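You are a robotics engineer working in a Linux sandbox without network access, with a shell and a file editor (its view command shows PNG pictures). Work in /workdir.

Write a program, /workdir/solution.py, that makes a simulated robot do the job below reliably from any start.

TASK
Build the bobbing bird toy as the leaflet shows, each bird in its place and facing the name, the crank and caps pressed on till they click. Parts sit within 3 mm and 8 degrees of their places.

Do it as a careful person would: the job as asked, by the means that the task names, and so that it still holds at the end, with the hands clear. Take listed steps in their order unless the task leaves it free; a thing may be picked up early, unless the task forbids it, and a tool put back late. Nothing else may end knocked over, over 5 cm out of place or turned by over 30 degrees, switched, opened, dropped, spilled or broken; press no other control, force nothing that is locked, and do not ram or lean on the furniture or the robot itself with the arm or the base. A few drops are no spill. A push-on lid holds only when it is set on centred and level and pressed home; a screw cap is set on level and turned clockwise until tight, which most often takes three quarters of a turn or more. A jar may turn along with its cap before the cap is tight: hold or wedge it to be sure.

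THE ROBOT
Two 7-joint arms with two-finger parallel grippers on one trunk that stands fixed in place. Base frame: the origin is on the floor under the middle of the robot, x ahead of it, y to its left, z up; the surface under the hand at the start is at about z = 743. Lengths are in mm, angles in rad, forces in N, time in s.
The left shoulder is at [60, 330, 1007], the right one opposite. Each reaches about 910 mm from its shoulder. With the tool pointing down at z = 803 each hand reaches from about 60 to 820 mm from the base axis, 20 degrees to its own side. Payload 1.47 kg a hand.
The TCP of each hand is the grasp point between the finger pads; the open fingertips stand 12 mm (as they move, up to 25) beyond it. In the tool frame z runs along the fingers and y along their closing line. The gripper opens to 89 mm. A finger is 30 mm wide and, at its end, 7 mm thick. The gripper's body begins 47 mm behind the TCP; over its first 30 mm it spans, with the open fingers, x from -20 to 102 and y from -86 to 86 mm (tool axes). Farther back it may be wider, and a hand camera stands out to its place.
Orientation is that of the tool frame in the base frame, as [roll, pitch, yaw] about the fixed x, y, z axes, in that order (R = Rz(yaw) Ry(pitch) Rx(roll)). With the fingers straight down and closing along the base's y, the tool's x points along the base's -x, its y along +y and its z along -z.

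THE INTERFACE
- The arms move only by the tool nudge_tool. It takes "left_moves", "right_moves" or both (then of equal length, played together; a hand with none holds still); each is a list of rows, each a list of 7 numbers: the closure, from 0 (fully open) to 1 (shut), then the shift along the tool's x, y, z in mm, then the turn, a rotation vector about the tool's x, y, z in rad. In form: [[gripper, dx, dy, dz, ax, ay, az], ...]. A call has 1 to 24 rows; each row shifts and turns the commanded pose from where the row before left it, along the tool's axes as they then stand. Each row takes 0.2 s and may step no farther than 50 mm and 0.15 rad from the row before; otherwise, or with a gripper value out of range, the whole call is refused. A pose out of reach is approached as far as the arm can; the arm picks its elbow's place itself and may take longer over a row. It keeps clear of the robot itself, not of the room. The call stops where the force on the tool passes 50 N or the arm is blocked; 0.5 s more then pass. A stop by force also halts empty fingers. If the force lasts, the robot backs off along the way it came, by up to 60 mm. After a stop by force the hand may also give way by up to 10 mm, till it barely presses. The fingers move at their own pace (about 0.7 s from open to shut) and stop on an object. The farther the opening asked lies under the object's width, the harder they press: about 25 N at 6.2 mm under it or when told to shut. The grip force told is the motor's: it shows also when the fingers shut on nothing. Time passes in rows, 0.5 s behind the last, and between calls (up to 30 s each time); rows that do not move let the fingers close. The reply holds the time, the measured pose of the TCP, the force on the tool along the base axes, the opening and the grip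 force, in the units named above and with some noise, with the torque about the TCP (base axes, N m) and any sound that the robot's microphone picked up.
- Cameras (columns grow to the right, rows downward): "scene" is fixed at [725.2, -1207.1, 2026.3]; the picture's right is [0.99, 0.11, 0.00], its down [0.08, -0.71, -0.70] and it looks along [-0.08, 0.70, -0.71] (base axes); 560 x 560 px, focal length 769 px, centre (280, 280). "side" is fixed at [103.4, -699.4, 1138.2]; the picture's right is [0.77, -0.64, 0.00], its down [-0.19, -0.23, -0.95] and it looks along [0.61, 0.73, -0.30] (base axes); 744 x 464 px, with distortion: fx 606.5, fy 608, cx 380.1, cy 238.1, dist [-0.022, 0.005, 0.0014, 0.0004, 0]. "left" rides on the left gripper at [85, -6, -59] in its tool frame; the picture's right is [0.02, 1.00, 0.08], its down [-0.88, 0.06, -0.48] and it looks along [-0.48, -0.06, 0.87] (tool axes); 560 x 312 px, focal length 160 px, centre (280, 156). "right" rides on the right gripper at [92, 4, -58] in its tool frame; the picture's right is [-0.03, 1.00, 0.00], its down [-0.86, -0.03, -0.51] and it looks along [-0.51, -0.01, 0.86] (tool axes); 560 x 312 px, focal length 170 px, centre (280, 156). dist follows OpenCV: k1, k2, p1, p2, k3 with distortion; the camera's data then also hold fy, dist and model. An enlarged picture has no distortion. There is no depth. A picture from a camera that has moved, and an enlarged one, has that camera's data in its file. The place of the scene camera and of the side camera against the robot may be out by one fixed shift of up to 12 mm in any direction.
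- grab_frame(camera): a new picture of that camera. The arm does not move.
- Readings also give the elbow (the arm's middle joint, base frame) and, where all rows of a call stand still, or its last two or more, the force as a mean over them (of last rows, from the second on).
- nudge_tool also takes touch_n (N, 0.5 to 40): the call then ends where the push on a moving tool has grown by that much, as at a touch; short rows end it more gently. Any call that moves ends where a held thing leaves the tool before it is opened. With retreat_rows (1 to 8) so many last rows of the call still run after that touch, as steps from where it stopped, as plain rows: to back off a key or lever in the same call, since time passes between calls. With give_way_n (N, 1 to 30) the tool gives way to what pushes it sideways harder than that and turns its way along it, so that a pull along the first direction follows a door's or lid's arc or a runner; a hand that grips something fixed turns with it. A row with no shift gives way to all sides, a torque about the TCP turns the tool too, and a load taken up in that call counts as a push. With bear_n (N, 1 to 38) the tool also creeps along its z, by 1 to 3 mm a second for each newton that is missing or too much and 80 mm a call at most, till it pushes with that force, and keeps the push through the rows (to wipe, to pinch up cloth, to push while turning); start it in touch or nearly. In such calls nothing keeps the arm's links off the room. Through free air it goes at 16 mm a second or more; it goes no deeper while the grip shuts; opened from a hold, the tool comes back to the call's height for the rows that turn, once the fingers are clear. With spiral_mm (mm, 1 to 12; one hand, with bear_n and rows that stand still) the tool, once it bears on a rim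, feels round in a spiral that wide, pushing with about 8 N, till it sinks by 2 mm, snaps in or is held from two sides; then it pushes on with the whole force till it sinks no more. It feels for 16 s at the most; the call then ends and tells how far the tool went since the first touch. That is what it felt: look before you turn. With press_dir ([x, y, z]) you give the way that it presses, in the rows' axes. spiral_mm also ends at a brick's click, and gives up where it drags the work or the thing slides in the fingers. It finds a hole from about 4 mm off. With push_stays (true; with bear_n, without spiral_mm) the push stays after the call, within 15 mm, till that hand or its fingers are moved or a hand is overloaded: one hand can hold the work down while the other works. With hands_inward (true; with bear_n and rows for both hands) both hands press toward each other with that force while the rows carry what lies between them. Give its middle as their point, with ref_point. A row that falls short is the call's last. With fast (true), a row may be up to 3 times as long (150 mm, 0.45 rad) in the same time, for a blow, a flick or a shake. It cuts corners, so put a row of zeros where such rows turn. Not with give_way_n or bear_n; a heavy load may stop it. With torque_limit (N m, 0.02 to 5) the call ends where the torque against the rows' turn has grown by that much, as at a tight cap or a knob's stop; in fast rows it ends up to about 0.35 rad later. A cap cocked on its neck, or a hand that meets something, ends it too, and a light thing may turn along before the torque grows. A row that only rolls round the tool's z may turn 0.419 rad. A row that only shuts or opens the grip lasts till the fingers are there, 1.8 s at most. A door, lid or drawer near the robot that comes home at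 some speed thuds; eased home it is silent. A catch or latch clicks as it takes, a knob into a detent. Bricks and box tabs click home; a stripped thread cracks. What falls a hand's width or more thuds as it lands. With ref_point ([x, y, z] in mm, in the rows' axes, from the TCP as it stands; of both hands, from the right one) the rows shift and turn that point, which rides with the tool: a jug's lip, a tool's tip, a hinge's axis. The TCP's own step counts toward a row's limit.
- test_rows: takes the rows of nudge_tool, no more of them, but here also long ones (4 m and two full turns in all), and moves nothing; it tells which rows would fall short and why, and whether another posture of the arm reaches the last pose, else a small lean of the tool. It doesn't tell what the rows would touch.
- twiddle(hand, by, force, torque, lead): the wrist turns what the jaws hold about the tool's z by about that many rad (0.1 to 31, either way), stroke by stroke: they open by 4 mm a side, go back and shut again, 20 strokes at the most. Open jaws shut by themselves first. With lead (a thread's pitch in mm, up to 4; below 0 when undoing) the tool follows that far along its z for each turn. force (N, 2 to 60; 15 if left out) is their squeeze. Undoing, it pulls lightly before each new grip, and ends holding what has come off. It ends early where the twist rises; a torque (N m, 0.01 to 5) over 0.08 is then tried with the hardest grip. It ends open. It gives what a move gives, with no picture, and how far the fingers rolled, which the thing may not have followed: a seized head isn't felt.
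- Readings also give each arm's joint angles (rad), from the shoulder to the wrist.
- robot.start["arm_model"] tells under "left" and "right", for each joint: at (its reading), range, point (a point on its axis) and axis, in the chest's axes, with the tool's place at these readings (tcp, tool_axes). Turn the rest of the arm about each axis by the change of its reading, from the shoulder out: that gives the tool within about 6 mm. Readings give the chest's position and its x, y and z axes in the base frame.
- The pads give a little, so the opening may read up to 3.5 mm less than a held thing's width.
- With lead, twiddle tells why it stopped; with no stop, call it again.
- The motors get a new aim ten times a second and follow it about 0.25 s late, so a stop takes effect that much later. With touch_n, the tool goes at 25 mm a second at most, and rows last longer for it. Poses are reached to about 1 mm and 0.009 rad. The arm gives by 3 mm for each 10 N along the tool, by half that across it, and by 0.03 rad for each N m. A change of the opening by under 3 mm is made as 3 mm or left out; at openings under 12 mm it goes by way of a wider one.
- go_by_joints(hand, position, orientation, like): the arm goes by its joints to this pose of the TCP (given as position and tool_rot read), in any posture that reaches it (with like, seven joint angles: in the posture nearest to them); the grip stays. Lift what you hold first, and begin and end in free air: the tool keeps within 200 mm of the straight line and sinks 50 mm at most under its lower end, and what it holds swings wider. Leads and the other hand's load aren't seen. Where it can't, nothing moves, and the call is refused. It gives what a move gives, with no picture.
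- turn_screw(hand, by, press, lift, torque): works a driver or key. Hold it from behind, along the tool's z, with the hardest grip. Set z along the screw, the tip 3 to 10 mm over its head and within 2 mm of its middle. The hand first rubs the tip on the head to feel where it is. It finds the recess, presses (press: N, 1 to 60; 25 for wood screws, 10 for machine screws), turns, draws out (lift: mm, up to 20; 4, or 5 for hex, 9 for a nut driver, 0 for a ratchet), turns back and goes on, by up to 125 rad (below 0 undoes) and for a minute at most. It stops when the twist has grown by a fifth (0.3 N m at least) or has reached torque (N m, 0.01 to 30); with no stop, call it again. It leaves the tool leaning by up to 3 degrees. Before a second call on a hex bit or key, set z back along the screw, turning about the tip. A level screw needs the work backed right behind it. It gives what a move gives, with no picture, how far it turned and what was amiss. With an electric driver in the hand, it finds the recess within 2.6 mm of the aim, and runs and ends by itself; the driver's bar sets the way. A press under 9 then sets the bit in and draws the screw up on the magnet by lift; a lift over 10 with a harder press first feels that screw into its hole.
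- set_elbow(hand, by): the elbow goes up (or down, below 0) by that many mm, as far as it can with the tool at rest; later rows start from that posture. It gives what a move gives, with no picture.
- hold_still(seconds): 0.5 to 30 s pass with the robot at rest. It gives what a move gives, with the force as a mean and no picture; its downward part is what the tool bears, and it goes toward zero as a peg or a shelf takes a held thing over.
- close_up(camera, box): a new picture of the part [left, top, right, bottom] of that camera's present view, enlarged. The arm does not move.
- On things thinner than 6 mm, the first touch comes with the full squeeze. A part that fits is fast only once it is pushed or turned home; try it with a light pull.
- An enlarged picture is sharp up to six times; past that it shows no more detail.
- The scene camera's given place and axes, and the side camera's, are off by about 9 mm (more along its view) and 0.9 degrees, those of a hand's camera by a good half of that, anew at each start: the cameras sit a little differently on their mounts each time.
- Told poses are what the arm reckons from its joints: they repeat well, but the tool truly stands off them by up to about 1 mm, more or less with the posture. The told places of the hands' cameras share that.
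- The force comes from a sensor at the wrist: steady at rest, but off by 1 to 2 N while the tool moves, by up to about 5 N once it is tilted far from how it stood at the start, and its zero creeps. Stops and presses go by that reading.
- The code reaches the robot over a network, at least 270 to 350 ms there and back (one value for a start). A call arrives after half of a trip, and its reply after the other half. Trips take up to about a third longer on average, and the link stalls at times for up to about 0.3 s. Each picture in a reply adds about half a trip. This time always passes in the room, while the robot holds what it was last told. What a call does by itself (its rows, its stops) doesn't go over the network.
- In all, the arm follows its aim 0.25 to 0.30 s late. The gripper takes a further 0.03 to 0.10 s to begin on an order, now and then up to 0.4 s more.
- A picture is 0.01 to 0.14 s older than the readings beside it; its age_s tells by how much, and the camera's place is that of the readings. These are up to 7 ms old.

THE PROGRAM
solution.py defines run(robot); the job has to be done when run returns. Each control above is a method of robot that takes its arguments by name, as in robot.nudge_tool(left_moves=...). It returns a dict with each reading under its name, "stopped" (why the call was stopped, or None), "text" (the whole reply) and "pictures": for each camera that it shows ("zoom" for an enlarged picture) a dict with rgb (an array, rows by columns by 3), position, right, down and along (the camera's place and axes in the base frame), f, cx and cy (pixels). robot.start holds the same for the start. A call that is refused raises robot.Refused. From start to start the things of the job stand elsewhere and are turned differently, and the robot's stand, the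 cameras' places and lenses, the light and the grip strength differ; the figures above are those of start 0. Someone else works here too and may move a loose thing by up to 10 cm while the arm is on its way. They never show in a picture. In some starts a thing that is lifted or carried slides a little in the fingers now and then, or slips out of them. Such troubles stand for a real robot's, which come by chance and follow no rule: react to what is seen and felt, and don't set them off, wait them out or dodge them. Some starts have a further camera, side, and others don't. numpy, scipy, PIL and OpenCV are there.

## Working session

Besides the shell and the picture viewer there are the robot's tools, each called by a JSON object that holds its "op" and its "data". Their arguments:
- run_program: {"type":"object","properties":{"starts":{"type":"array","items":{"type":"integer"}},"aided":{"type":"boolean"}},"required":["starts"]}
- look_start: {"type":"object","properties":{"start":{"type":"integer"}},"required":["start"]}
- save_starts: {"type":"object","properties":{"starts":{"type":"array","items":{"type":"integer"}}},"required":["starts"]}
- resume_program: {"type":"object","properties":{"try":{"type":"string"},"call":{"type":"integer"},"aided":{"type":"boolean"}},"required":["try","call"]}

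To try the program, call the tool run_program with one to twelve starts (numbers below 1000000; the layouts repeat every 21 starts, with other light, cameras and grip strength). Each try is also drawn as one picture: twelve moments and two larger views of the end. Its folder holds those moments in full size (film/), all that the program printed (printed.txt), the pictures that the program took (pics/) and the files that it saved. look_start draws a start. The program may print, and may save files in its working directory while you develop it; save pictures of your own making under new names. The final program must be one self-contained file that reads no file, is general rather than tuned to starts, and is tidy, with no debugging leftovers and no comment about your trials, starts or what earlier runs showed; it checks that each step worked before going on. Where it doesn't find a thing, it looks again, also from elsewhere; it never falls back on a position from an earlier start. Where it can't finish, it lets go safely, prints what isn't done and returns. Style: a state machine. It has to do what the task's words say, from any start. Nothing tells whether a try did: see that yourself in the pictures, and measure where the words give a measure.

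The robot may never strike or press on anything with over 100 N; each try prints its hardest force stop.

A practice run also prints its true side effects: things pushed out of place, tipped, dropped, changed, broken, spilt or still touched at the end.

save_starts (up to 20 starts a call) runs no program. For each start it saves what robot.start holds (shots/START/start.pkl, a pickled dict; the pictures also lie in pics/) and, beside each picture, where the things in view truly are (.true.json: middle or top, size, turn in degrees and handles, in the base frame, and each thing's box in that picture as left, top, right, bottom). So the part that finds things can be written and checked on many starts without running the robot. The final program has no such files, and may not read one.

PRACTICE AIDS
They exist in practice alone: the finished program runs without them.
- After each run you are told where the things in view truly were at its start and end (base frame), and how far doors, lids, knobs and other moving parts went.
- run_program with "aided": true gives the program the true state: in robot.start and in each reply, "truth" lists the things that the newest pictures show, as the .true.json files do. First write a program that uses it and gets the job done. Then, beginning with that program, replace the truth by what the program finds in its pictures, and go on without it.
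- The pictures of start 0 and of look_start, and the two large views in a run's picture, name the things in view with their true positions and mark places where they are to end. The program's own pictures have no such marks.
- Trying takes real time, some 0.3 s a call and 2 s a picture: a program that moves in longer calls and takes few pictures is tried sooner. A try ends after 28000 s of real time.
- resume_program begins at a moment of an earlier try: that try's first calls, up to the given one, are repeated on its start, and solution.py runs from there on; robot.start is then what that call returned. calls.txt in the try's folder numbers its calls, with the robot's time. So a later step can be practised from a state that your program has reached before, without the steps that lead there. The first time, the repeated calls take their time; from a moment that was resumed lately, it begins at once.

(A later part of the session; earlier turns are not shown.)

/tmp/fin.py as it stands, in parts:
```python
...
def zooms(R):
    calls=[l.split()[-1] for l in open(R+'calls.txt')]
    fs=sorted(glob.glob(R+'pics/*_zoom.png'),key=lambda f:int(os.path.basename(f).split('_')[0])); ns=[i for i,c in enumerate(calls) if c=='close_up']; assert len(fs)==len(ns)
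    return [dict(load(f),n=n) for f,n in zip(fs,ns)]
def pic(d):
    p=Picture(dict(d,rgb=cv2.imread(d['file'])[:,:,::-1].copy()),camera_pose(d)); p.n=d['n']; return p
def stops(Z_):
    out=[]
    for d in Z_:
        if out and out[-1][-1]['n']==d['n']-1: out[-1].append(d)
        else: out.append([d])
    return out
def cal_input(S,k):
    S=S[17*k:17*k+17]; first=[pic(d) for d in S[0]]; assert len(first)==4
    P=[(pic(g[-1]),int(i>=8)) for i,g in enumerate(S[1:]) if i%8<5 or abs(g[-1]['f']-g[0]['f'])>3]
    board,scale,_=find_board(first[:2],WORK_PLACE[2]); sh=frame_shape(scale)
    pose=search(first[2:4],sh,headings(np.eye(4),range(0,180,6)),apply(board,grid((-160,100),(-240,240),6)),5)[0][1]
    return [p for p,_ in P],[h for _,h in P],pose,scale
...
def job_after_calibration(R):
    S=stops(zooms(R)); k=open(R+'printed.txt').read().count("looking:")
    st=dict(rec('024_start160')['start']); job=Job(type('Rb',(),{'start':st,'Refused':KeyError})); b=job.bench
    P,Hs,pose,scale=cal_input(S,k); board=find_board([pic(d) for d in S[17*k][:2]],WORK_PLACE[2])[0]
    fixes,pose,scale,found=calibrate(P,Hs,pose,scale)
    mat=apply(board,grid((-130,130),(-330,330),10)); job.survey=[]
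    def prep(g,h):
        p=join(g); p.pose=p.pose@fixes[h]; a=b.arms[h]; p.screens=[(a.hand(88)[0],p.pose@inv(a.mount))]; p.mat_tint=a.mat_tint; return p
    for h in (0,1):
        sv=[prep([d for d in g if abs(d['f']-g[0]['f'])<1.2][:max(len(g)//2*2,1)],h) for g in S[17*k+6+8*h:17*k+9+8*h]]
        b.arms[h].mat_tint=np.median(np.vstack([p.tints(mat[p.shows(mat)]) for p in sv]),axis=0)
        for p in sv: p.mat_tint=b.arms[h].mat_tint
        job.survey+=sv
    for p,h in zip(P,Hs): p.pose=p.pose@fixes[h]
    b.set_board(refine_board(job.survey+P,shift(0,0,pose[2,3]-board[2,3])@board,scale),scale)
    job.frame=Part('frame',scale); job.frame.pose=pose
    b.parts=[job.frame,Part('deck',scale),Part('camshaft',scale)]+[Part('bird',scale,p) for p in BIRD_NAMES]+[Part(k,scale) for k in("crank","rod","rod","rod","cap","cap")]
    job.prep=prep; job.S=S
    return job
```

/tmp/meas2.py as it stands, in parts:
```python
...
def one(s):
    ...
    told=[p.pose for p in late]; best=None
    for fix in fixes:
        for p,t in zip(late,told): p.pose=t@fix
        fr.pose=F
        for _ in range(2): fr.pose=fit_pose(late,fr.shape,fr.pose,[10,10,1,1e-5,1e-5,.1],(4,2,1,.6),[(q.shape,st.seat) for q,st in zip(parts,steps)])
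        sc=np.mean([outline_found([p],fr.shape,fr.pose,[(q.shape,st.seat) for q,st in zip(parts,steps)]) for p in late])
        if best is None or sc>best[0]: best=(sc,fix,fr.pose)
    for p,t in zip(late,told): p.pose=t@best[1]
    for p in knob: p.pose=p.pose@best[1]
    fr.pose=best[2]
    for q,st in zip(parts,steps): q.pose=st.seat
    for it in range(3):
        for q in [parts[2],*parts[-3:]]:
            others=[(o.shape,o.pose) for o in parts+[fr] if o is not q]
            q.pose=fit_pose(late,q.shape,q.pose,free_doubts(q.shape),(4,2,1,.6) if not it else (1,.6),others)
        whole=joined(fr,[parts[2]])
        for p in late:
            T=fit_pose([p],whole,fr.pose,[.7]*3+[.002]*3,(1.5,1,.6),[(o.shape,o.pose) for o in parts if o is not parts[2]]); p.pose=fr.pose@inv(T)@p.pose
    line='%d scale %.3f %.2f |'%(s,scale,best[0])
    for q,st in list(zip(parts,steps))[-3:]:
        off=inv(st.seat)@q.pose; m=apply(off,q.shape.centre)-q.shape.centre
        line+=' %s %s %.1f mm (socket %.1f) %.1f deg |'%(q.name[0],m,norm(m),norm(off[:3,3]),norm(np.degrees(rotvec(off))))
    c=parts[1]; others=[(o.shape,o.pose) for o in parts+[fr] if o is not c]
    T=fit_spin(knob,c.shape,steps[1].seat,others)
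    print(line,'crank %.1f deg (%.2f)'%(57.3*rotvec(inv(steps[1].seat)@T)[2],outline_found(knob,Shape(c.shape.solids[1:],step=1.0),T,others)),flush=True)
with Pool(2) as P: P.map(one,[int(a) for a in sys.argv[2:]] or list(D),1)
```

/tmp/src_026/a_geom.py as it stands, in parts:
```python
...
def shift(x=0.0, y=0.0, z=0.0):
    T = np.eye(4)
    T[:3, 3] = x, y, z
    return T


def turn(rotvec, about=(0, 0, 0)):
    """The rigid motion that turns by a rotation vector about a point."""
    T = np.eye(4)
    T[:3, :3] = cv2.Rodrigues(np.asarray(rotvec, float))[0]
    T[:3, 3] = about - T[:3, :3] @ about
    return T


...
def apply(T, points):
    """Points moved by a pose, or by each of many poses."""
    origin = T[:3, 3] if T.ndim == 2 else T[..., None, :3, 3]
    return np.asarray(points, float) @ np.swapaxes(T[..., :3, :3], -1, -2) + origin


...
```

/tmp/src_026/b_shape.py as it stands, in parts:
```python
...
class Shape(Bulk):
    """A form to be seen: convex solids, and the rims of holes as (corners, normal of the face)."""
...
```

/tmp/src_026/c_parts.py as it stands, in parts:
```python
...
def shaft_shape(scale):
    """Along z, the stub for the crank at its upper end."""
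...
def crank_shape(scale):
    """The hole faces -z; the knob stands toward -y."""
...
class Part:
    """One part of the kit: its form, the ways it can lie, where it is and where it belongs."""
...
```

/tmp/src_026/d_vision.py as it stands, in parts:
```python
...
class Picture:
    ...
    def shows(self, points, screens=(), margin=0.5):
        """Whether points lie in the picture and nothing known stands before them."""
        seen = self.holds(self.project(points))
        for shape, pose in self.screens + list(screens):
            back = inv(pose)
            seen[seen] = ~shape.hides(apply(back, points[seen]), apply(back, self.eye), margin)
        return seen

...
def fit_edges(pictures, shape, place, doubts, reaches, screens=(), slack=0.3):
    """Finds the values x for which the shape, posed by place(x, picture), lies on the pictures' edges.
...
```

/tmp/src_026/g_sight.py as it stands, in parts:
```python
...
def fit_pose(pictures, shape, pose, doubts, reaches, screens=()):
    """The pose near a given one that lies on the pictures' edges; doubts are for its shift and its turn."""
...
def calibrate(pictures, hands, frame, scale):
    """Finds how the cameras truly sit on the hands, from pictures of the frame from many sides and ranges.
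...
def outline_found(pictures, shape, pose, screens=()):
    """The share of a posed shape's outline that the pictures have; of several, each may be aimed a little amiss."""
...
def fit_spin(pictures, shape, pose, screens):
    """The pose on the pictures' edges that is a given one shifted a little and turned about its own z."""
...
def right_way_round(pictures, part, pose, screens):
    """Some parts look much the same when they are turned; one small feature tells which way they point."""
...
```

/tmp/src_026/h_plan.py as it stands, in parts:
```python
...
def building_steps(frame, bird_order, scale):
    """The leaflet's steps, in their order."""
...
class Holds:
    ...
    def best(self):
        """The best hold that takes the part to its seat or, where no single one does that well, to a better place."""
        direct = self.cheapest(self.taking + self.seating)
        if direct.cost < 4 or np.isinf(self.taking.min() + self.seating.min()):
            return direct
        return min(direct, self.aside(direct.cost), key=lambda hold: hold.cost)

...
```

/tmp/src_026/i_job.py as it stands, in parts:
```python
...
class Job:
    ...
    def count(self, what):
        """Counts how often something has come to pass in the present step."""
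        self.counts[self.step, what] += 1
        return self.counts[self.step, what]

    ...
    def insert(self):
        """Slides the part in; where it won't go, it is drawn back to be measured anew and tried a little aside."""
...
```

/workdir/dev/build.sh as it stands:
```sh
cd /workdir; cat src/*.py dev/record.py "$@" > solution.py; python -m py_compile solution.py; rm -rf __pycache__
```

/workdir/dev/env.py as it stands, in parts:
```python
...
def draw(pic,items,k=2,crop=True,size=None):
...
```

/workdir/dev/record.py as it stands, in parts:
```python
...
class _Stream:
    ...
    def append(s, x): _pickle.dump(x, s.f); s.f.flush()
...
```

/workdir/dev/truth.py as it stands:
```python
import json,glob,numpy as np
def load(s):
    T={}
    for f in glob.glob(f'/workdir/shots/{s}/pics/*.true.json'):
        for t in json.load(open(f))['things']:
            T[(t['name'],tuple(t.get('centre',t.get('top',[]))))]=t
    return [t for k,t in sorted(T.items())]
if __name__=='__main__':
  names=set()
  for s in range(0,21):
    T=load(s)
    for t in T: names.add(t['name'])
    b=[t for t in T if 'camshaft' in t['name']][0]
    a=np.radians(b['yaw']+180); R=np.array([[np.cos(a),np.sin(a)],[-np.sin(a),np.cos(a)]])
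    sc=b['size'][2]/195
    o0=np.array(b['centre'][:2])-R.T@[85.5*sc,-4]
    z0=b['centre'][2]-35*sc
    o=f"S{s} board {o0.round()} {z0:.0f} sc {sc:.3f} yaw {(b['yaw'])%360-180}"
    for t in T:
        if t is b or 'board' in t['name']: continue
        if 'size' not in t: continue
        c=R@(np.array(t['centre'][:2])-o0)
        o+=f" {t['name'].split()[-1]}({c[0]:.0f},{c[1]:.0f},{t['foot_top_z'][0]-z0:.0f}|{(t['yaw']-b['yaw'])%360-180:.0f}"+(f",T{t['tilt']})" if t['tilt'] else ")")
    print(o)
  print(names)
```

```bash
cd /workdir && python - <<'E'
t=open('/tmp/meas2.py').read()
t=t.replace("    for p in knob: p.pose=p.pose@best[1]\n","")
t=t.replace("    T=fit_spin(knob,c.shape,steps[1].seat,others)\n","""    kt=[p.pose for p in knob]; res=[]; kn=Shape(c.shape.solids[1:],step=1.0)
    for fix in fixes:
        for p,t in zip(knob,kt): p.pose=t@fix
        T=right_way_round(knob,c,steps[1].seat,others); res.append((outline_found(knob,kn,T,others),fix,T))
    _,fix,T=max(res,key=lambda r:r[0])
    for p,t in zip(knob,kt): p.pose=t@fix
    sh=parts[0]; oth=[(o.shape,o.pose) for o in parts+[fr] if o is not sh]
    ims=[draw(p,[(c.shape,T),(sh.shape,sh.pose)]+[(o.shape,o.pose) for o in (fr,parts[2])],crop=1 if p in knob else 4,size=(600,450)) for p in knob+late]
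    ims=[np.pad(i,((0,450-i.shape[0]),(0,600-i.shape[1]),(0,0))) for i in ims]; ims.append(0*ims[0])
    cv2.imwrite('/tmp/end%d.png'%s,np.vstack([np.hstack(ims[:3]),np.hstack(ims[3:])]))
""")
open('/tmp/meas2.py','w').write(t)
E
python /tmp/meas2.py 026 174 175 176 184 | sed 's/scale.*| crank/crank/'; python - <<'E'
import sys; sys.path.insert(0,'/workdir/dev'); sys.dont_write_bytecode=True
import truth
for s in (0,16): print([t for t in truth.load(s) if 'camshaft' in t['name']])
E
```

```text
174 crank 1.6 deg (0.99)
175 crank 2.6 deg (0.98)
176 crank -3.9 deg (0.95)
184 crank 1.2 deg (0.98)
[{'name': 'camshaft', 'centre': [755.0, -81.0, 778.0], 'size': [35.0, 35.0, 195.0], 'yaw': 176.0, 'tilt': 90, 'foot_top_z': [760.0, 795.0], 'box': [181, 206, 241, 218]}]
[{'name': 'camshaft', 'centre': [732.0, 29.0, 768.0], 'size': [36.0, 37.0, 204.0], 'yaw': 176.0, 'tilt': 90, 'foot_top_z': [749.0, 786.0], 'box': [179, 202, 245, 217]}]
```

View /tmp/end184.png

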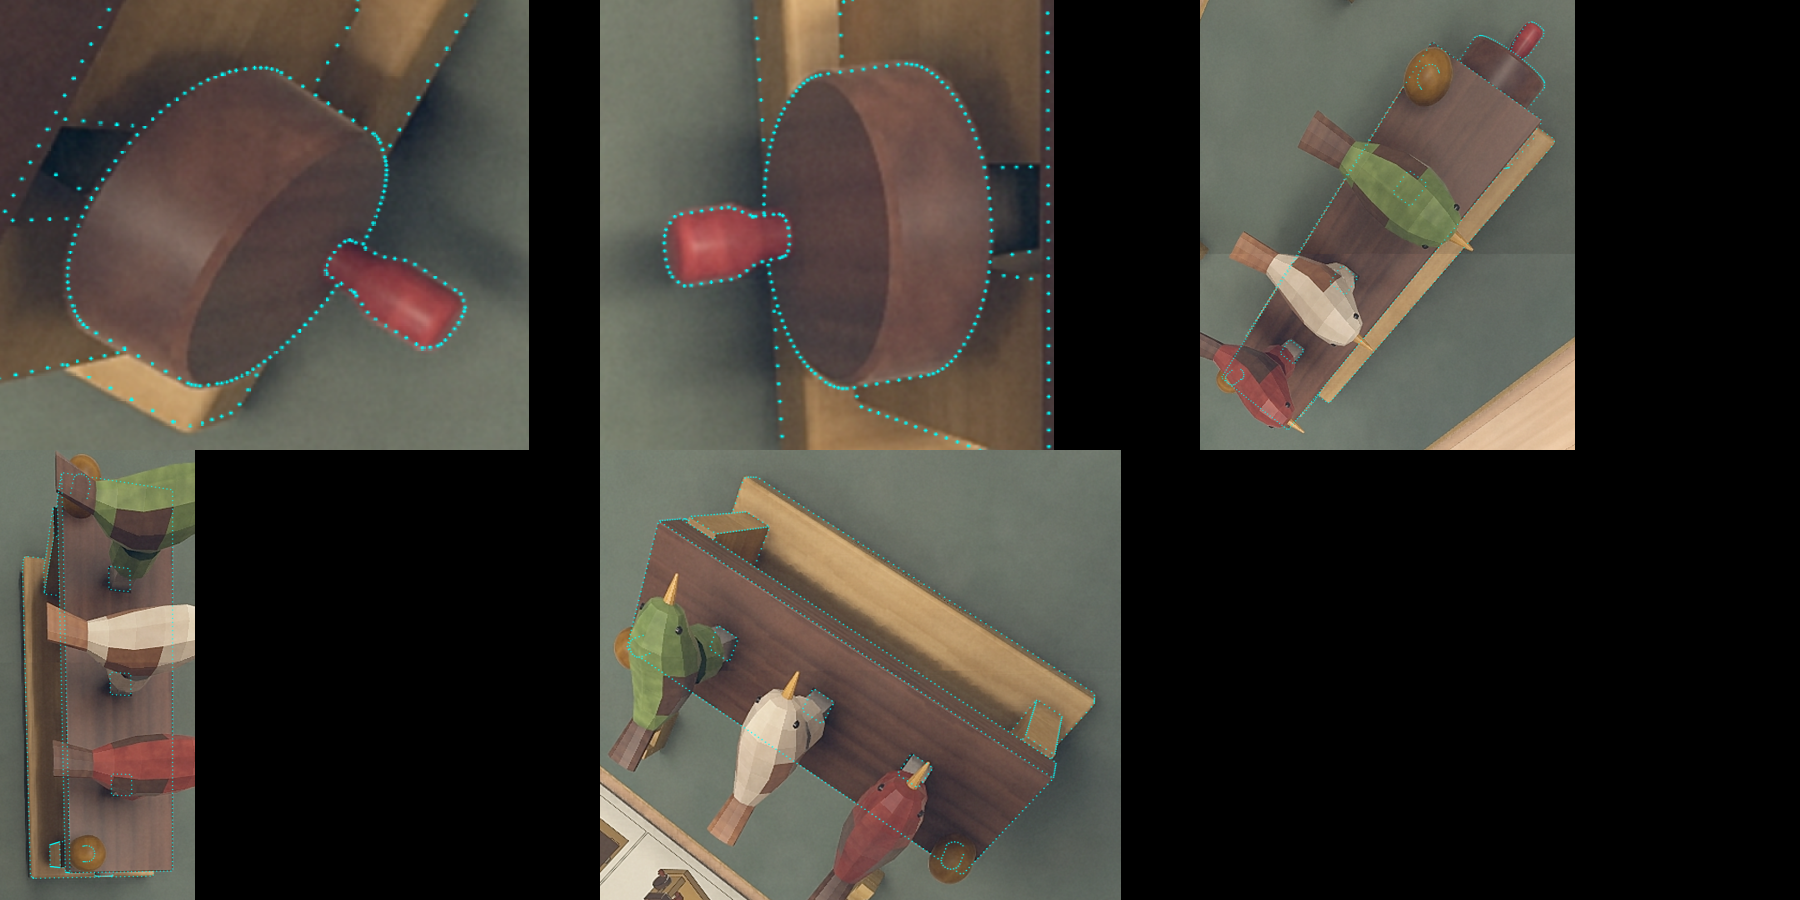

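```bash
cd /workdir && python - <<'E'
import sys; sys.path.insert(0,'/workdir/dev'); sys.dont_write_bytecode=True
import truth
for s in range(40):
    try: T=truth.load(s)
    except Exception as e: continue
    g=lambda n:[(t['yaw'],t.get('tilt')) for t in T if n in t['name']]
    print(s,g('camshaft'),g('crank'),g('project board'),end=' | ' if s%2==0 else '\n')
E
cat > /tmp/spin.py <<'E'
exec(open('/tmp/fin.py').read())
from multiprocessing import Pool
RUN=sys.argv[1]
src=open('/tmp/chk%s.py'%RUN).read(); exec(src[:src.index('ph=')])
def one(s):
    R=f'/workdir/runs/{RUN}_start{s}/'; S=stops(zooms(R)); k=open(R+'printed.txt').read().count("looking:")
    P,Hs,pose,scale=cal_input(S,k); fixes,pose,scale,found=calibrate(P,Hs,pose,scale)
    f=D[s][0]; fr=Part('frame',scale); F=turn(Z*np.radians(f[3])); F[:3,3]=*f[:2],pose[2,3]; fr.pose=F
    steps=building_steps(fr,['red','pale','green'],scale); sh=shaft_shape(scale); cr=crank_shape(scale); out=[]
    for g in S[17*k+17:17*k+34]:
        for d in g:
            p=pic(d); told=p.pose; res=[]
            for fix in fixes:
                p.pose=told@fix; fr.pose=F; T=steps[0].seat
                if p.shows(apply(T,sh.corners)).mean()<.9: continue
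                T=fit_pose([p],sh,T,[10,10,1,1e-5,1e-5,.05],(9,6,4,2),[(fr.shape,F)])
                place=lambda x,_=None:T@shift(*x[:3])@turn(x[3:])
                x=fit_edges([p],sh,place,[2,2,2,.01,.01,.5],(2,1,.6,.6),[(fr.shape,F)],.01)[0]
                res.append((outline_found([p],sh,place(x),[(fr.shape,F)]),57.3*x[5]))
            if res and max(res)[0]>.7: out.append('%d: %.0f (%.2f)'%(d['n'],*max(res)[::-1]))
    print(s,out,flush=True)
with Pool(2) as P: P.map(one,[int(a) for a in sys.argv[2:]] or list(D),1)
E
python /tmp/spin.py 026 184 186 192 177
```

```text
0 [(176.0, 90)] [(-4.0, 90)] [(-94.0, 0)] | 1 [(-170.0, 90)] [(10.0, 90)] [(-80.0, 0)]
2 [(-178.0, 90)] [(3.0, 90)] [(-88.0, 0)] | 3 [(174.0, 90)] [(-6.0, 90)] [(-96.0, 0)]
4 [(-180.0, 90)] [(0.0, 90)] [(-90.0, 0)] | 5 [(179.0, 90)] [(-1.0, 90)] [(-91.0, 0)]
6 [(-169.0, 90)] [(12.0, 90)] [(-78.0, 0)] | 7 [(39.0, 93)] [(5.0, 90)] []
8 [(175.0, 90)] [(-5.0, 90)] [(-95.0, 0)] | 9 [(179.0, 90)] [(-1.0, 90)] [(-91.0, 0)]
10 [(-170.0, 90)] [(10.0, 90)] [(-80.0, 0)] | 11 [(3.0, 90)] [(3.0, 90)] []
12 [(-178.0, 90)] [(2.0, 90)] [(-88.0, 0)] | 13 [(173.0, 90)] [(-7.0, 90)] []
14 [(-178.0, 90)] [(2.0, 90)] [(-88.0, 0)] | 15 [(-2.0, 90)] [(-2.0, 90)] [(-92.0, 0)]
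16 [(176.0, 90)] [(-4.0, 90)] [(-94.0, 0)] | 17 [(-2.0, 90)] [(-2.0, 90)] [(-92.0, 0)]
18 [(-176.0, 90)] [(-7.0, 90)] [(-86.0, 0)] | 19 [(0.0, 90)] [(1.0, 90)] [(-90.0, 0)]
20 [(-180.0, 90)] [(1.0, 90)] [(-90.0, 0)] | 21 [(176.0, 90)] [(-4.0, 90)] [(-94.0, 0)]
22 [(-170.0, 90)] [(10.0, 90)] [(-80.0, 0)] | 23 [(-178.0, 90)] [(3.0, 90)] [(-88.0, 0)]
24 [(174.0, 90)] [(-6.0, 90)] [(-96.0, 0)] | 25 [(-180.0, 90)] [(0.0, 90)] [(-90.0, 0)]
26 [(179.0, 90)] [(-1.0, 90)] [(-91.0, 0)] | 27 [(-169.0, 90)] [(12.0, 90)] []
28 [(39.0, 93)] [(5.0, 90)] [] | 29 [(175.0, 90)] [(-5.0, 90)] []
30 [(179.0, 90)] [(-1.0, 90)] [(-91.0, 0)] | 31 [(-170.0, 90)] [(10.0, 90)] []
32 [(3.0, 90)] [(3.0, 90)] [(-87.0, 0)] | 33 [(-178.0, 90)] [(2.0, 90)] []
34 [(173.0, 90)] [(-7.0, 90)] [(-97.0, 0)] | 35 [(-178.0, 90)] [(2.0, 90)] [(-88.0, 0)]
36 [(-2.0, 90)] [(-2.0, 90)] [(-92.0, 0)] | 37 [(176.0, 90)] [(-4.0, 90)] []
38 [(-2.0, 90)] [(-2.0, 90)] [(-92.0, 0)] | 39 [(-176.0, 90)] [(-7.0, 90)] [(-86.0, 0)]
184 ['134: 0 (0.88)', '135: -0 (0.87)']
186 ['76: -2 (0.88)', '77: -2 (0.90)', '120: -2 (0.86)']
192 ['72: -3 (0.89)', '73: -0 (0.90)', '113: -2 (0.84)', '114: -2 (0.87)']
177 ['80: 2 (0.85)', '81: 1 (0.86)', '112: -0 (0.79)', '124: -0 (0.86)', '125: -0 (0.87)']
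```

```bash
cd /workdir && ls dev /tmp/*.py | tr '\n' ' '; echo; cat dev/record.py; grep -l "TEST\|drop" dev/*.py; cat /tmp/t6.py; cat src/b_shape.py
```

```text
/tmp/chk.py /tmp/chk018.py /tmp/chk025.py /tmp/chk026.py /tmp/crop.py /tmp/e1.py /tmp/fin.py /tmp/meas.py /tmp/meas2.py /tmp/meas3.py /tmp/order.py /tmp/order026.py /tmp/rep.py /tmp/s1.py /tmp/s2.py /tmp/s3.py /tmp/s4.py /tmp/s5.py /tmp/s6.py /tmp/s7.py /tmp/s8.py /tmp/solution_018.py /tmp/solution_025.py /tmp/solution_026.py /tmp/spin.py /tmp/spin2.py /tmp/spin3.py /tmp/t1.py /tmp/t10.py /tmp/t11.py /tmp/t12.py /tmp/t2.py /tmp/t3.py /tmp/t4.py /tmp/t5.py /tmp/t6.py /tmp/t7.py /tmp/t8.py /tmp/t9.py  dev: arm0.py ba.py build.sh collect.py collect2.py ed.py env.py final.py gremlin.py m_bird.py m_frame.py m_hand.py m_rest.py mkresume.py mont.py ortho.py record.py shapefit.py show.sh synth.py truth.py 


import pickle as _pickle, time as _time, traceback as _tb
import resource as _res
class _Stream:
    def __init__(s): s.f = open('calls.pkl', 'wb')
    def append(s, x): _pickle.dump(x, s.f); s.f.flush()
class _Rec:
    def __init__(s, robot):
        s._r = robot; s.start = robot.start; s.Refused = robot.Refused; s.log = _Stream(); s.f = open('log.txt', 'w'); s.t = 0; s.n = 0
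    def __getattr__(s, name):
        def call(**kw):
            s.n += 1
            try: r = getattr(s._r, name)(**kw)
            except s._r.Refused as e:
                s.log.append((name, kw, str(e))); s.f.write(f'{s.n} {name} REFUSED {e}\n'); raise
            c = dict(r); c['pictures'] = {k: {**v, 'rgb': cv2.imencode('.png', np.asarray(v['rgb'], np.uint8), [cv2.IMWRITE_PNG_COMPRESSION, 1])[1]} for k, v in r.get('pictures', {}).items()}
            s.log.append((name, kw, c))
            if 'left_position' in r:
                s.t = r['time_s']; h = kw.get('hand') or ('left' if 'left_moves' in kw else 'right')
                o = {k: v for k, v in kw.items() if k not in ('hand', 'position', 'orientation', 'like', 'left_moves', 'right_moves', 'press_dir')}
                extra = {k: str(v)[:90] for k, v in r.items() if not k.startswith(('left', 'right', 'chest', 'time_s', 'text', 'pictures', 'truth')) and v}
                s.f.write(f"  [{s.n}] {s.t:.0f}s {name[:5]} {h[0]} {np.round(r[h+'_position'],1).tolist()} F{np.round(r[h+'_ft_force'],1).tolist()} gap {r[h+'_finger_gap']} {o or ''} {extra or ''}\n"); s.f.flush()
            return r
        return call
_run = run
_REC = None
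def LOG(*a):
    if _REC: _REC.f.write(f'[{_REC.n}] ' + ' '.join(str(np.round(x, 2)) if isinstance(x, (np.ndarray, float)) else str(x) for x in a) + '\n'); _REC.f.flush()
KEEP = {}
def run(robot):
    global _REC
    np.set_printoptions(suppress=True, linewidth=200)
    _REC = _Rec(robot); t0 = _time.time()
    try: _run(_REC)
    except Exception: LOG(_tb.format_exc()); print(_tb.format_exc()[-900:])
    finally:
        print('sim %.0f s, real %.0f s, cpu %.0f s, calls %d, peak %d MB' % (_REC.t, _time.time() - t0, _time.process_time(), _REC.n, _res.getrusage(_res.RUSAGE_SELF).ru_maxrss // 1024))
        _pickle.dump(dict(start=_REC.start, keep=KEEP), open('rec.pkl', 'wb'))
def SHOW(pictures, shape, pose, screens=()):
    for j, pic in enumerate(pictures):
        k = 2 if pic.size[0] < 600 else 1
        im = cv2.resize((np.clip((pic.rgb[:, :, ::-1] / np.float32(255)) ** 0.8, 0, 1) * 255).astype(np.uint8), None, fx=k, fy=k, interpolation=cv2.INTER_CUBIC)
        P = (Outline(pic, shape, pose, screens).pixels + .5) * k - .5
        for p in P: cv2.circle(im, (int(p[0] * 16), int(p[1] * 16)), 20, (255, 255, 0), -1, cv2.LINE_AA, 4)
        if len(P):
            a = np.maximum(P.min(0) - 90, 0).astype(int); b = (P.max(0) + 90).astype(int); im = im[a[1]:b[1], a[0]:b[0]]
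        _REC.shown = getattr(_REC, '__dict__').get('shown', 0) + 1; cv2.imwrite(f's{_REC.n:03d}_{_REC.shown:03d}.jpg', im)
def DUMP(job, state):
    if state.name not in ('PLAN', 'GRASP', 'CARRY', 'LINE_UP', 'INSERT', 'RECOVER', 'CHECK', 'INSPECT', 'PRESS', 'FIND_PARTS', 'SET_DOWN'): return
    b = job.bench; idx = lambda p: None if p is None else b.parts.index(p)
    KEEP[_REC.n, state.name] = _pickle.loads(_pickle.dumps(dict(board=b.board, scale=b.scale, parts=[(p.kind, p.paint if p.kind == 'bird' else None, p.pose, p.in_hand) for p in b.parts],
        arms=[(a.mount, a.told_mount, a.mat_tint, a.closure, idx(a.load), a.shoulder, a.lens.f) for a in b.arms], goal=job.goal,
        steps=job.steps and [(s.name, idx(s.part), s.loose) for s in job.steps], step=job.step and job.steps.index(job.step),
        hold=job.hold and (job.hold.cost, idx(job.hold.part), b.arms.index(job.hold.arm), *job.hold[3:]))))
def TEST(step): return step.name == 'red bird' and _REC.start['left_position'][0] % 1 < 0.35
dev/env.py
dev/final.py
dev/gremlin.py
dev/record.py
import sys; sys.dont_write_bytecode=True
exec(open('/workdir/dev/env.py').read())
from multiprocessing import Pool
cv2.setNumThreads(1)
if sys.argv[1]=='old': TINTS.update({"green": (-0.09, 0.40, 0.07, 0.14), "red": (0.74, 0.0, 0.15, 0.18), "pale": (0.20, 0.09, 0.06, 0.08),
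         "brown": (0.45, 0.18, 0.11, 0.15), "dark": (0.35, 0.0, 0.09, 0.11), "wood": (0.34, 0.28, 0.10, 0.15)})
def LOG(*a): pass
_s=sightings
def one(s):
    global sightings
    R=rec(s); ks=[k for k in R['keep'] if isinstance(k,tuple)]
    n=[k[0] for k in ks if k[1]=='PLAN'][0]; m=[k[0] for k in ks if k[1]=='FIND_PARTS'][-1]; job=restore(R,n,'PLAN'); b=job.bench
    ref=[(p.name,apply(p.pose,p.shape.centre),p.pose) for p in b.parts[1:] if p.pose is not None]
    V=views(R,job,8,m); V=[p for k,p in enumerate(V) if k==0 or norm(p.eye-V[k-1].eye)>3]; P=sum(([p for p in V if p.side==sd][-3:] for sd in('left','right')),[])
    for p in b.parts[1:]: p.pose=None
    true,false={},{}
    def sightings(pics,part,*a):
        out=_s(pics,part,*a)
        for sc,q in out:
            c=apply(q,part.shape.centre); d,i=min((norm(c-r[1]),i) for i,r in enumerate(ref) if r[0]==part.name)
            if d<5: true[i]=max(true.get(i,0),sc)
            elif d>20: false[part.name]=max(false.get(part.name,0),sc)
        return out
    def stop(): raise Trouble
    job.look_all_over=stop
    with suppress(Trouble): job.seek(P)
    bad=[p.name+('?' if p.pose is None else '!') for p in b.parts[1:] if p.pose is None or min(norm(apply(p.pose,p.shape.centre)-r[1])+10*norm(rotvec(inv(r[2])@nearest_twin(p,p.pose,r[2]))) for r in ref if r[0]==p.name)>5]
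    sheet=b.board@shift(BOARD_HALF[0]*b.scale+25,0,-BOARD_THICKNESS)@turn(-Y*np.radians(58))
    rd=sorted((read_bird_order(p,sheet) for p in P),key=lambda r:-r[0]); want=tuple(st.name for st in job.steps[-3:])
    ok=[r[0] for r in rd if r[1] and tuple(BIRD_NAMES[x] for x in r[1])==want]; no=[r[0] for r in rd if r[1] and tuple(BIRD_NAMES[x] for x in r[1])!=want]
    i=min(true,key=true.get); f=max(false,key=false.get)
    print(s,'lowest %s %.2f'%(ref[i][0],true[i]),'| false %s %.2f'%(f,false[f]),'| leaflet %.2f wrong %.2f'%(max(ok+[0]),max(no+[0])),bad,flush=True)
runs=[f.split('/')[-2] for f in sorted(glob.glob('/workdir/runs/*/rec.pkl')) if f.split('/')[-2][:3] not in('019','020','022','023')]
runs=list({r[3:]:r for r in runs}.values())
runs=runs[::-1][:36]
with Pool(2) as P: P.map(one,runs,1)

# --------------------------------------------------------------------------- shapes


class Solid:
    """A convex piece of a part: the hull of some corners, in one paint."""

    def __init__(self, corners, paint=None):
        self.corners = np.asarray(corners, float)
        self.paint = paint
        self.hull = ConvexHull(self.corners)
        self.planes = np.unique(self.hull.equations.round(4), axis=0)
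        self.centre = (self.corners.min(0) + self.corners.max(0)) / 2
        self.radius = norm(self.corners - self.centre).max()

    def moved(self, T):
        return Solid(apply(T, self.corners), self.paint)

    def distance(self, points):
        """How far points lie outside the solid, at least; below 0 inside."""
        return (points @ self.planes[:, :3].T + self.planes[:, 3]).max(-1)

    def hides(self, points, eye, margin):
        rays, towards = points - eye, self.centre - eye
        hidden = towards @ towards - (rays @ towards) ** 2 / dot(rays, rays) < (self.radius + 2 * abs(margin)) ** 2
        if hidden.any():
            slope = rays[hidden] @ self.planes[:, :3].T + 1e-12
            cut = (margin - self.planes[:, :3] @ eye - self.planes[:, 3]) / slope
            enter, leave = np.where(slope < 0, cut, 0).max(1), np.where(slope > 0, cut, 1).min(1, initial=1)
            hidden[hidden] = (0 < enter) & (enter < leave)
        return hidden

    def edge_samples(self, step):
        """Rows of point, direction, the normals of both faces and the length stood for."""
        rows, hull = [], self.hull
        for face, neighbours in enumerate(hull.neighbors):
            for corner, other in enumerate(neighbours):
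                first, second = hull.equations[face, :3], hull.equations[other, :3]
                if other > face and first @ second < 0.9999:
                    a, b = self.corners[np.delete(hull.simplices[face], corner)]
                    rows += line_samples(a, b, first, second, step)
        return rows

    def skin_samples(self, step):
        """Points spread over the faces, with the faces' normals."""
        triangles = self.corners[self.hull.simplices]
        areas = norm(np.cross(triangles[:, 1] - triangles[:, 0], triangles[:, 2] - triangles[:, 0])) / 2
        count = int(areas.sum() / step ** 2) + 1
        k = np.arange(count) + 0.5
        face = np.searchsorted(np.cumsum(areas), k * areas.sum() / count)
        u, v = np.sqrt(k * 0.7548777 % 1), k * 0.5698403 % 1
        points = np.einsum("nk,nkd->nd", np.c_[1 - u, u * (1 - v), u * v], triangles[face])
        return points, self.hull.equations[face, :3]


def line_samples(a, b, first, second, step):
    length = np.linalg.norm(b - a)
    count = max(int(round(length / step)), 1)
    return [[*(a + (b - a) * (k + 0.5) / count), *((b - a) / length), *first, *second, length / count]
            for k in range(count)]


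def box(xs, ys, zs, paint=None):
    return Solid(list(itertools.product(xs, ys, zs)), paint)


def ring(radius, z, x=0.0, y=0.0, sides=32):
    angles = (np.arange(sides) + 0.5) * 2 * np.pi / sides
    return np.c_[x + radius * np.cos(angles), y + radius * np.sin(angles), np.full(sides, z)]


def lathe(profile, paint, x=0.0, y=0.0, sides=32):
    """A turned piece round an upright axis, from pairs of radius and height."""
    return Solid(np.vstack([ring(radius, z, x, y, sides) for radius, z in profile]), paint)


class Bulk:
    """The room that some solids take up."""

    def __init__(self, solids):
        self.solids = solids
        corners = np.vstack([solid.corners for solid in solids])
        self.corners = corners[ConvexHull(corners).vertices]
        self.centre = (corners.min(0) + corners.max(0)) / 2
        self.radius = norm(corners - self.centre).max()

    def distance(self, points, but=None):
        distances = [solid.distance(points) for solid in self.solids if solid is not but]
        return np.min(distances + [np.full(points.shape[:-1], 1e3)], axis=0)

    def hides(self, points, eye, margin):
        """Whether a solid, grown by a margin, lies between each point and the eye."""
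        hidden = norm(np.cross(unit(points - eye), self.centre - eye)) < self.radius + 2 * abs(margin)
        if hidden.any():
            hidden[hidden] = np.any([solid.hides(points[hidden], eye, margin) for solid in self.solids], axis=0)
        return hidden


class Shape(Bulk):
    """A form to be seen: convex solids, and the rims of holes as (corners, normal of the face)."""

    def __init__(self, solids, rims=(), step=2.0, scale=1.0):
        solids = [Solid(solid.corners * scale, solid.paint) for solid in solids]
        rims = [(loop * scale, normal) for loop, normal in rims]
        super().__init__(solids)
        edges, skin, normals, paints = [], [], [], []
        for solid in solids:
            edges.append(self.open_edges(solid, step))
            points, facing = solid.skin_samples(1.5 * step)
            outside = self.distance(points, solid) > 0.1
            skin.append(points[outside])
            normals.append(facing[outside])
            paints += [solid.paint] * outside.sum()
        for loop, normal in rims:
            for a, b in zip(loop, np.roll(loop, 1, 0)):
                edges.append(line_samples(a, b, normal, np.zeros(3), step))
        edges = np.vstack(edges)
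        self.points, self.tangents, self.first, self.second = np.split(edges[:, :12], 4, axis=1)
        self.lengths, self.aspects = edges[:, 12], {}
        self.skin, self.normals, self.paints = np.vstack(skin), np.vstack(normals), np.array(paints)

    def open_edges(self, solid, step):
        """A solid's edges that are not buried; where it joins another, that one's face carries on."""
        rows = np.array(solid.edge_samples(step))
        rows = rows[self.distance(rows[:, :3], solid) > -0.1]
        points, faces = rows[:, :3], (rows[:, 6:9].copy(), rows[:, 9:12].copy())
        for column, (joint, face) in ((6, faces), (9, faces[::-1])):
            cosine = dot(face, joint)[:, None]
            within = points - 0.4 * unit(face - joint * cosine) + 0.05 * joint
            beyond = points + 0.4 * unit(joint - face * cosine)
            for other in self.solids:
                if other is not solid:
                    buried = other.distance(within) < 0
                    nearest = (beyond[buried] @ other.planes[:, :3].T + other.planes[:, 3]).argmax(1)
                    rows[buried, column:column + 3] = other.planes[nearest, :3]
        return rows

    def seen_edges(self, eye):
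        """The edge samples that show from an eye (in the part's axes), and their weights."""
        first, second = dot(self.first, eye - self.points) > 0, dot(self.second, eye - self.points) > 0
        outline = first != second
        crease = first & second & (dot(self.first, self.second) < 0.6)
        index = np.flatnonzero(outline | crease)
        index = index[~self.hides(self.points[index], eye, -0.15)]
        return index, np.where(outline[index], 1.0, 0.4)

    def edges_toward(self, eye):
        """As seen_edges, but from about that direction, and remembered."""
        direction = tuple(np.round(6 * unit(eye - self.centre)))
        if direction not in self.aspects:
            self.aspects[direction] = self.seen_edges(self.centre + 300 * unit(direction))
        return self.aspects[direction]
```

```bash
cd /workdir && cat dev/gremlin.py dev/synth.py dev/mkresume.py dev/final.py; sed -n 325,375p runs/026_start181/calls.txt | tr '\n' ';'; grep -l "left the tool" runs/*/printed.txt | wc -l; for f in $(grep -l "Not done" runs/*/printed.txt); do echo "$f: $(head -1 $f | cut -c1-110) ... $(grep 'Not done' $f | cut -c1-80)"; done | tail -22; df -h /workdir | tail -1
```

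```text
_swing = Arm.swing_to
_G = {}
def _swing_drop(self, goal, joints=None, splits=2):
    if not _G:
        g = np.random.default_rng(int(abs(_REC.start['left_position'][0] * 1000 + _REC.start['right_position'][1] * 10)))
        _G.update(g=g, todo=['cap', 'rod', *g.permutation(list(BIRD_NAMES.values()))[:2], g.choice(['crank', 'crank', 'deck', 'camshaft'])])
    if self.load and splits == 2 and self.load.name in _G['todo']:
        _G['todo'].remove(self.load.name); share = _G['g'].uniform(0.05, 0.8)
        joints = solve_joints(self.shoulder, goal)[0]
        _swing(self, arm_places(self.shoulder, self.joints + share * (joints - self.joints))[0], None, 1)
        LOG('GREMLIN', self.load.name, self.load.pose[:3, 3])
        self.set_gap(self.gap + 8); self.set_gap(0)
        raise Trouble('gremlin drop')
    _swing(self, goal, joints, splits)
Arm.swing_to = _swing_drop
exec(open('/workdir/dev/env.py').read())
class Rb: start=pickle.load(open('/workdir/shots/0/start.pkl','rb')); Refused=KeyError
def LOG(*a): pass
def lie(part,board,x,y,yaw,under=None,z=None,bench=None):
    p=part.lying(part.undersides[0] if under is None else np.array(under,float))[0]
    p=board@shift(x,y,0)@turn(Z*np.radians(yaw))@p
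    if z is None: z=bench.floor.height(apply(p,part.shape.skin)).max()-board[2,3]
    return shift(0,0,z)@p
def layout(seed,fallen=0.0,wild=0.0):
    g=np.random.default_rng(seed); U=g.uniform; job=Job(Rb); job.seed=seed; b=job.bench; k=U(.945,1.02)
    yaw=U(-7,11); B=shift(U(604,690),U(-85,60)+max(yaw,0)*9,U(742,762))@turn(Z*np.radians(yaw)); b.set_board(B,k)
    job.frame=Part('frame',k); b.parts=[job.frame]+[Part(n,k) for n in('deck','camshaft')]+[Part('bird',k,p) for p in BIRD_NAMES]+[Part(n,k) for n in('crank','rod','rod','rod','cap','cap')]
    fr,deck,shaft,b1,b2,b3,crank,r1,r2,r3,c1,c2=b.parts
    def put(part,f):
        for _ in range(200):
            p=lie(part,B,*f(),bench=b); sk=apply(p,part.shape.skin)
            if Terrain(0,b.bodies()).height(sk,4).max()==0: part.pose=p; return
        raise SystemExit('no room')
    shaft.pose=B@shift(88.2*k,0.5*k,23.5*k)@turn(Z*np.pi*(g.random()>.75))@frames(0.,X,-Y)@turn(Z*(U(0,6.28)*(seed%10==9)))
    crank.pose=lie(crank,B,-68*k,-206*k,0,z=0)
    for r,y in zip((r1,r2,r3),(193,241,289)): r.pose=lie(r,B,73.2*k,y*k,0,z=0)
    flip=g.random()<.25
    put(fr,lambda:(U(-67,2),U(-45,110) if flip else U(-35,26),(90 if flip else -90)+np.clip(g.normal(0,13),-28,28)))
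    put(deck,lambda:(U(-200,-98),U(20,255),U(0,360)))
    def under(p): return p.undersides[g.integers(1,len(p.undersides))] if g.random()<fallen else None
    for p in(b1,b2,b3): put(p,lambda:(U(-57,149),U(-368,-139),U(0,360),under(p)))
    r=(r1,r2,r3)[g.integers(3)]; y=apply(inv(B),r.pose[:3,3])[1]; r.pose=None; put(r,lambda:(U(42,50),y+U(-15,15),U(0,360)))
    put(c1,lambda:(U(-50,100),U(-10,365),U(0,360),X if g.random()<.1 else under(c1)))
    put(c2,lambda:(U(100,156)*k,U(30,330),U(0,360),under(c2)))
    for p in (shaft,crank,r1,deck,b1,c1):
        if g.random()<wild:
            p.pose=None; put(p,lambda:(U(-150,130),U(-330,330),U(0,360),under(p)))
    job.steps=building_steps(fr,list(g.permutation(list(BIRD_NAMES))),k)
    return job
def snap(job,p):
    h=job.bench.terrain().heights-job.bench.board[2,3]; im=cv2.applyColorMap(np.uint8(np.clip((h+15)*1.8,0,255)),cv2.COLORMAP_TURBO)
    c=apply(p.pose,p.shape.centre)[:2]-Terrain.ORIGIN; cv2.circle(im,(int(c[1]),int(c[0])),int(p.shape.radius+6),(255,255,255),2)
    cv2.imwrite(f'/tmp/x/fail{job.seed}.png',im[250:900,300:1400][::-1,::-1])
def simulate(job):
    b=job.bench; o=''; ok=True
    while True:
        t=time.time()
        try: st=job.plan()
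        except Trouble as e:
            if job.count('troubles')<1: o+='!'; continue
            st=State.FINISH
        if st==State.INSPECT: return ok,o
        s=job.step
        if st==State.FINISH:
            p=[p for p in job.spare() if p.name==s.name][0]; H=Holds(b,p,s); ok=False
            o+=f' FAIL({s.name} at {apply(p.pose,p.shape.centre)[:2].round()} b{apply(inv(b.board)@p.pose,p.shape.centre)[:2].round()} up{p.pose[2,:3].round(1)} take {H.taking.min():.1f} seat {H.seating.min():.1f})'; snap(job,p); s.part=p; p.pose=s.seat; continue
        h=job.hold; dt=time.time()-t
        if h.set_down is None: s.part=h.part; h.part.pose=s.seat; o+=f' {s.name[:3]}'
        elif h.part is job.frame: o+=f' SLIDE{(h.set_down-job.frame.pose)[:2,3].round()}{57.3*rotvec(h.set_down@inv(job.frame.pose))[2]:.0f}'; job.shift_part(job.frame,h.set_down)
        else:
            p=h.part; p.pose=h.set_down; o+=f' *{p.name[:3]}'
            if p.kind=='deck' and .3<abs(p.pose[2,2])<.9: p.pose=turn(swing(p.pose[:3,2]*np.sign(p.pose[2,2]),Z),apply(p.pose,p.shape.centre))@p.pose; o+='/'
            dz=apply(p.pose,p.shape.corners)[:,2].min()-b.board[2,3]
            if p.kind!='camshaft' and abs(dz)>1: p.pose=shift(0,0,-dz)@p.pose; o+='v'
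        if os.environ.get('V'): print(h.part.name,h.arm.side,round(h.cost,1),h.tool[:3,2],h.part.pose[:3,3],h.part.pose[2,:3])
        if b.cramped: o+='~'
        if dt>15: o+=f'({dt:.0f}s)'
if __name__=='__main__':
    a,c=map(int,sys.argv[1:3]); fallen,wild=map(float,sys.argv[3:5])
    for s in map(int,sys.argv[5:]) if sys.argv[5:] else range(a,c):
        t=time.time(); job=layout(s,fallen,wild); B=job.bench.board[:2,3].round(); ok,o=simulate(job); print(s,B,'ok' if ok else 'BAD',' '.join(o.split()),'%.0fs'%(time.time()-t),flush=True)
"""usage: mkresume.py RUN CALL STATE [extra.py]: builds solution.py that goes on from a dumped state."""
import sys,base64,zlib,subprocess
exec(open('/workdir/dev/env.py').read())
R=rec(sys.argv[1]); n=int(sys.argv[2]); state=sys.argv[3]
key=[k for k in R['keep'] if k[0]<=n and state==k[1]][-1]; print(key)
st=dict(R['start']); st['pictures']={k:dict(v,rgb=np.zeros_like(np.asarray(v['rgb'],np.uint8))) for k,v in st['pictures'].items() if k in('left','right')}
blob=base64.b64encode(zlib.compress(pickle.dumps((st,R['keep'][key])))).decode()
code='''
import base64 as _b64, zlib as _zl
_ST, _K = _pickle.loads(_zl.decompress(_b64.b64decode("%s")))
def _resumed(robot):
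    now = robot.start; robot.start = _ST; K = _K
    job = Job(robot); b = job.bench; b.set_board(K['board'], K['scale']); b.parts = []
    for kind, paint, pose, ih in K['parts']:
        p = Part(kind, b.scale, paint); p.pose, p.in_hand, p.taken = pose, ih, ih; b.parts.append(p)
    job.frame = b.parts[0]; P = lambda i: None if i is None else b.parts[i]
    for a, (m, tm, tint, cl, load, *_) in zip(b.arms, K['arms']):
        a.set_mount(m); a.mat_tint = tint; a.closure = cl; a.load = P(load); a.note(now); a.aim = a.pose
    names = {v: k for k, v in BIRD_NAMES.items()}
    job.steps = building_steps(job.frame, [names[s[0]] for s in K['steps'][-3:]], b.scale)
    for s, (_, i, l) in zip(job.steps, K['steps']): s.part = P(i); s.loose = l
    job.step = None if K['step'] is None else job.steps[K['step']]
    if K['hold']:
        h = K['hold']; job.hold = Hold(h[0], P(h[1]), b.arms[h[2]], *h[3:]); job.lookout = job.hold.arm.pose
    job.goal = K['goal']
    return job
def _run(robot): job = _resumed(robot); job.state = State.%s; job.run()
'''%(blob,state)
os.makedirs('/tmp/x',exist_ok=True); open('/tmp/x/resume.py','w').write(code)
subprocess.run(['sh','/workdir/dev/build.sh','/tmp/x/resume.py',*sys.argv[4:]])
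import glob,re,ast
text=''.join(open(f).read() for f in sorted(glob.glob('/workdir/src/*.py')))
text=''.join(l for l in text.splitlines(True) if not re.match(r'\s*(LOG|SHOW|DUMP)\(',l))
text=re.sub(r'\n+(# -{20,})',r'\n\n\n\1',text)
text=re.sub(r'\n{4,}','\n\n\n',text).rstrip()+'\n'
tree=ast.parse(text)
assert not re.search(r'\b(LOG|SHOW|DUMP|TEST|_REC|_tb|open)\(',text)
for k,l in enumerate(text.splitlines(),1):
    if len(l)>120 or l!=l.rstrip(): print('line',k,l)
words=re.findall(r'[A-Za-z_]\w*',text)
names={n.name for n in ast.walk(tree) if isinstance(n,(ast.FunctionDef,ast.ClassDef))}|{n.id for n in ast.walk(tree) if isinstance(n,ast.Name) and isinstance(n.ctx,ast.Store)}|{n.attr for n in ast.walk(tree) if isinstance(n,ast.Attribute) and isinstance(n.ctx,ast.Store)}
loads={n.id for n in ast.walk(tree) if isinstance(n,ast.Name) and isinstance(n.ctx,ast.Load)}|{n.attr for n in ast.walk(tree) if isinstance(n,ast.Attribute) and isinstance(n.ctx,ast.Load)}
print('never read:',sorted(n for n in names-loads if n.upper() not in loads))
for f in ast.walk(tree):
    if isinstance(f,ast.FunctionDef):
        st={n.id for n in ast.walk(f) if isinstance(n,ast.Name) and isinstance(n.ctx,ast.Store)}|{a.arg for a in f.args.args}; ld={n.id for n in ast.walk(f) if isinstance(n,ast.Name) and isinstance(n.ctx,ast.Load)}
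        if st-ld-{'_','self'}: print('unused in',f.name,st-ld-{'_','self'})
open('/workdir/solution.py','w').write(text); print(len(text.splitlines()),'lines')
325 596.2 s go_by_joints;326 597.5 s nudge_tool;327 600.5 s go_by_joints;328 600.8 s close_up;329 601.4 s close_up;330 601.9 s close_up;331 602.4 s close_up;332 606.5 s go_by_joints;333 606.9 s close_up;334 607.4 s close_up;335 607.9 s close_up;336 608.5 s close_up;337 612.1 s go_by_joints;338 612.5 s close_up;339 613.0 s close_up;340 613.5 s close_up;341 614.1 s close_up;342 624.6 s go_by_joints;343 625.9 s nudge_tool;344 628.4 s go_by_joints;345 628.7 s close_up;346 629.2 s close_up;347 629.8 s close_up;348 630.3 s close_up;349 630.8 s close_up;350 631.4 s close_up;351 634.5 s go_by_joints;352 634.9 s close_up;353 635.4 s close_up;354 636.0 s close_up;355 636.5 s close_up;356 639.4 s go_by_joints;357 639.8 s close_up;358 640.3 s close_up;359 640.8 s close_up;360 641.4 s close_up;361 647.2 s go_by_joints;362 648.5 s nudge_tool;363 652.7 s go_by_joints;364 653.0 s close_up;365 653.5 s close_up;366 654.1 s close_up;367 654.6 s close_up;368 655.1 s close_up;369 655.7 s close_up;370 658.5 s go_by_joints;371 658.9 s close_up;372 659.4 s close_up;373 659.9 s close_up;374 660.5 s close_up;375 663.6 s go_by_joints;17
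runs/012_start1/printed.txt: camshaft: the frame isn't where it should be ... Not done: camshaft, crank, deck, cap, cap, rod, rod, rod, red bird, white bird, 
runs/012_start12/printed.txt: camshaft: the frame isn't where it should be ... Not done: cap, rod, rod, rod, red bird, white bird, green bird
runs/012_start14/printed.txt: camshaft: the frame isn't where it should be ... Not done: camshaft, crank, deck, cap, cap, rod, rod, rod, red bird, white bird, 
runs/012_start23/printed.txt: camshaft: the frame isn't where it should be ... Not done: camshaft, crank, deck, cap, cap, rod, rod, rod, red bird, white bird, 
runs/014_start33/printed.txt: camshaft: the fingers met something on their way down ... Not done: camshaft, crank, deck, cap, cap, rod, rod, rod, red bird, white bird, 
runs/015_start32/printed.txt: camshaft: the right hand was stopped: stopped in row 3 (right hand): the held thing left the tool; the command ... Not done: crank, deck, cap, cap, rod, rod, rod, red bird, white bird, green bird
runs/015_start33/printed.txt: camshaft: gremlin drop ... Not done: cap, cap, rod, rod, rod, red bird, white bird, green bird
runs/015_start37/printed.txt: crank: gremlin drop ... Not done: crank, deck, cap, cap, rod, rod, rod, red bird, white bird, green bird
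runs/015_start39/printed.txt: deck: gremlin drop ... Not done: rod, red bird, white bird, green bird
runs/015_start40/printed.txt: crank: gremlin drop ... Not done: cap, rod, rod, rod, red bird, white bird, green bird
runs/016_start70/printed.txt: crank: gremlin drop ... Not done: cap, rod, rod, rod, red bird, white bird, green bird
runs/022_start145/printed.txt: Not done: crank (askew) ... Not done: crank (askew)
runs/024_start155/printed.txt: camshaft: it isn't seen in the fingers ... Not done: cap, rod, rod, rod, red bird, white bird, green bird
runs/026_start181/printed.txt: green bird: the right hand was stopped: stopped (right hand): the held thing left the tool; the commanded pose ... Not done: green bird
/dev/vda        252G  9.0G   73G  12% /
```

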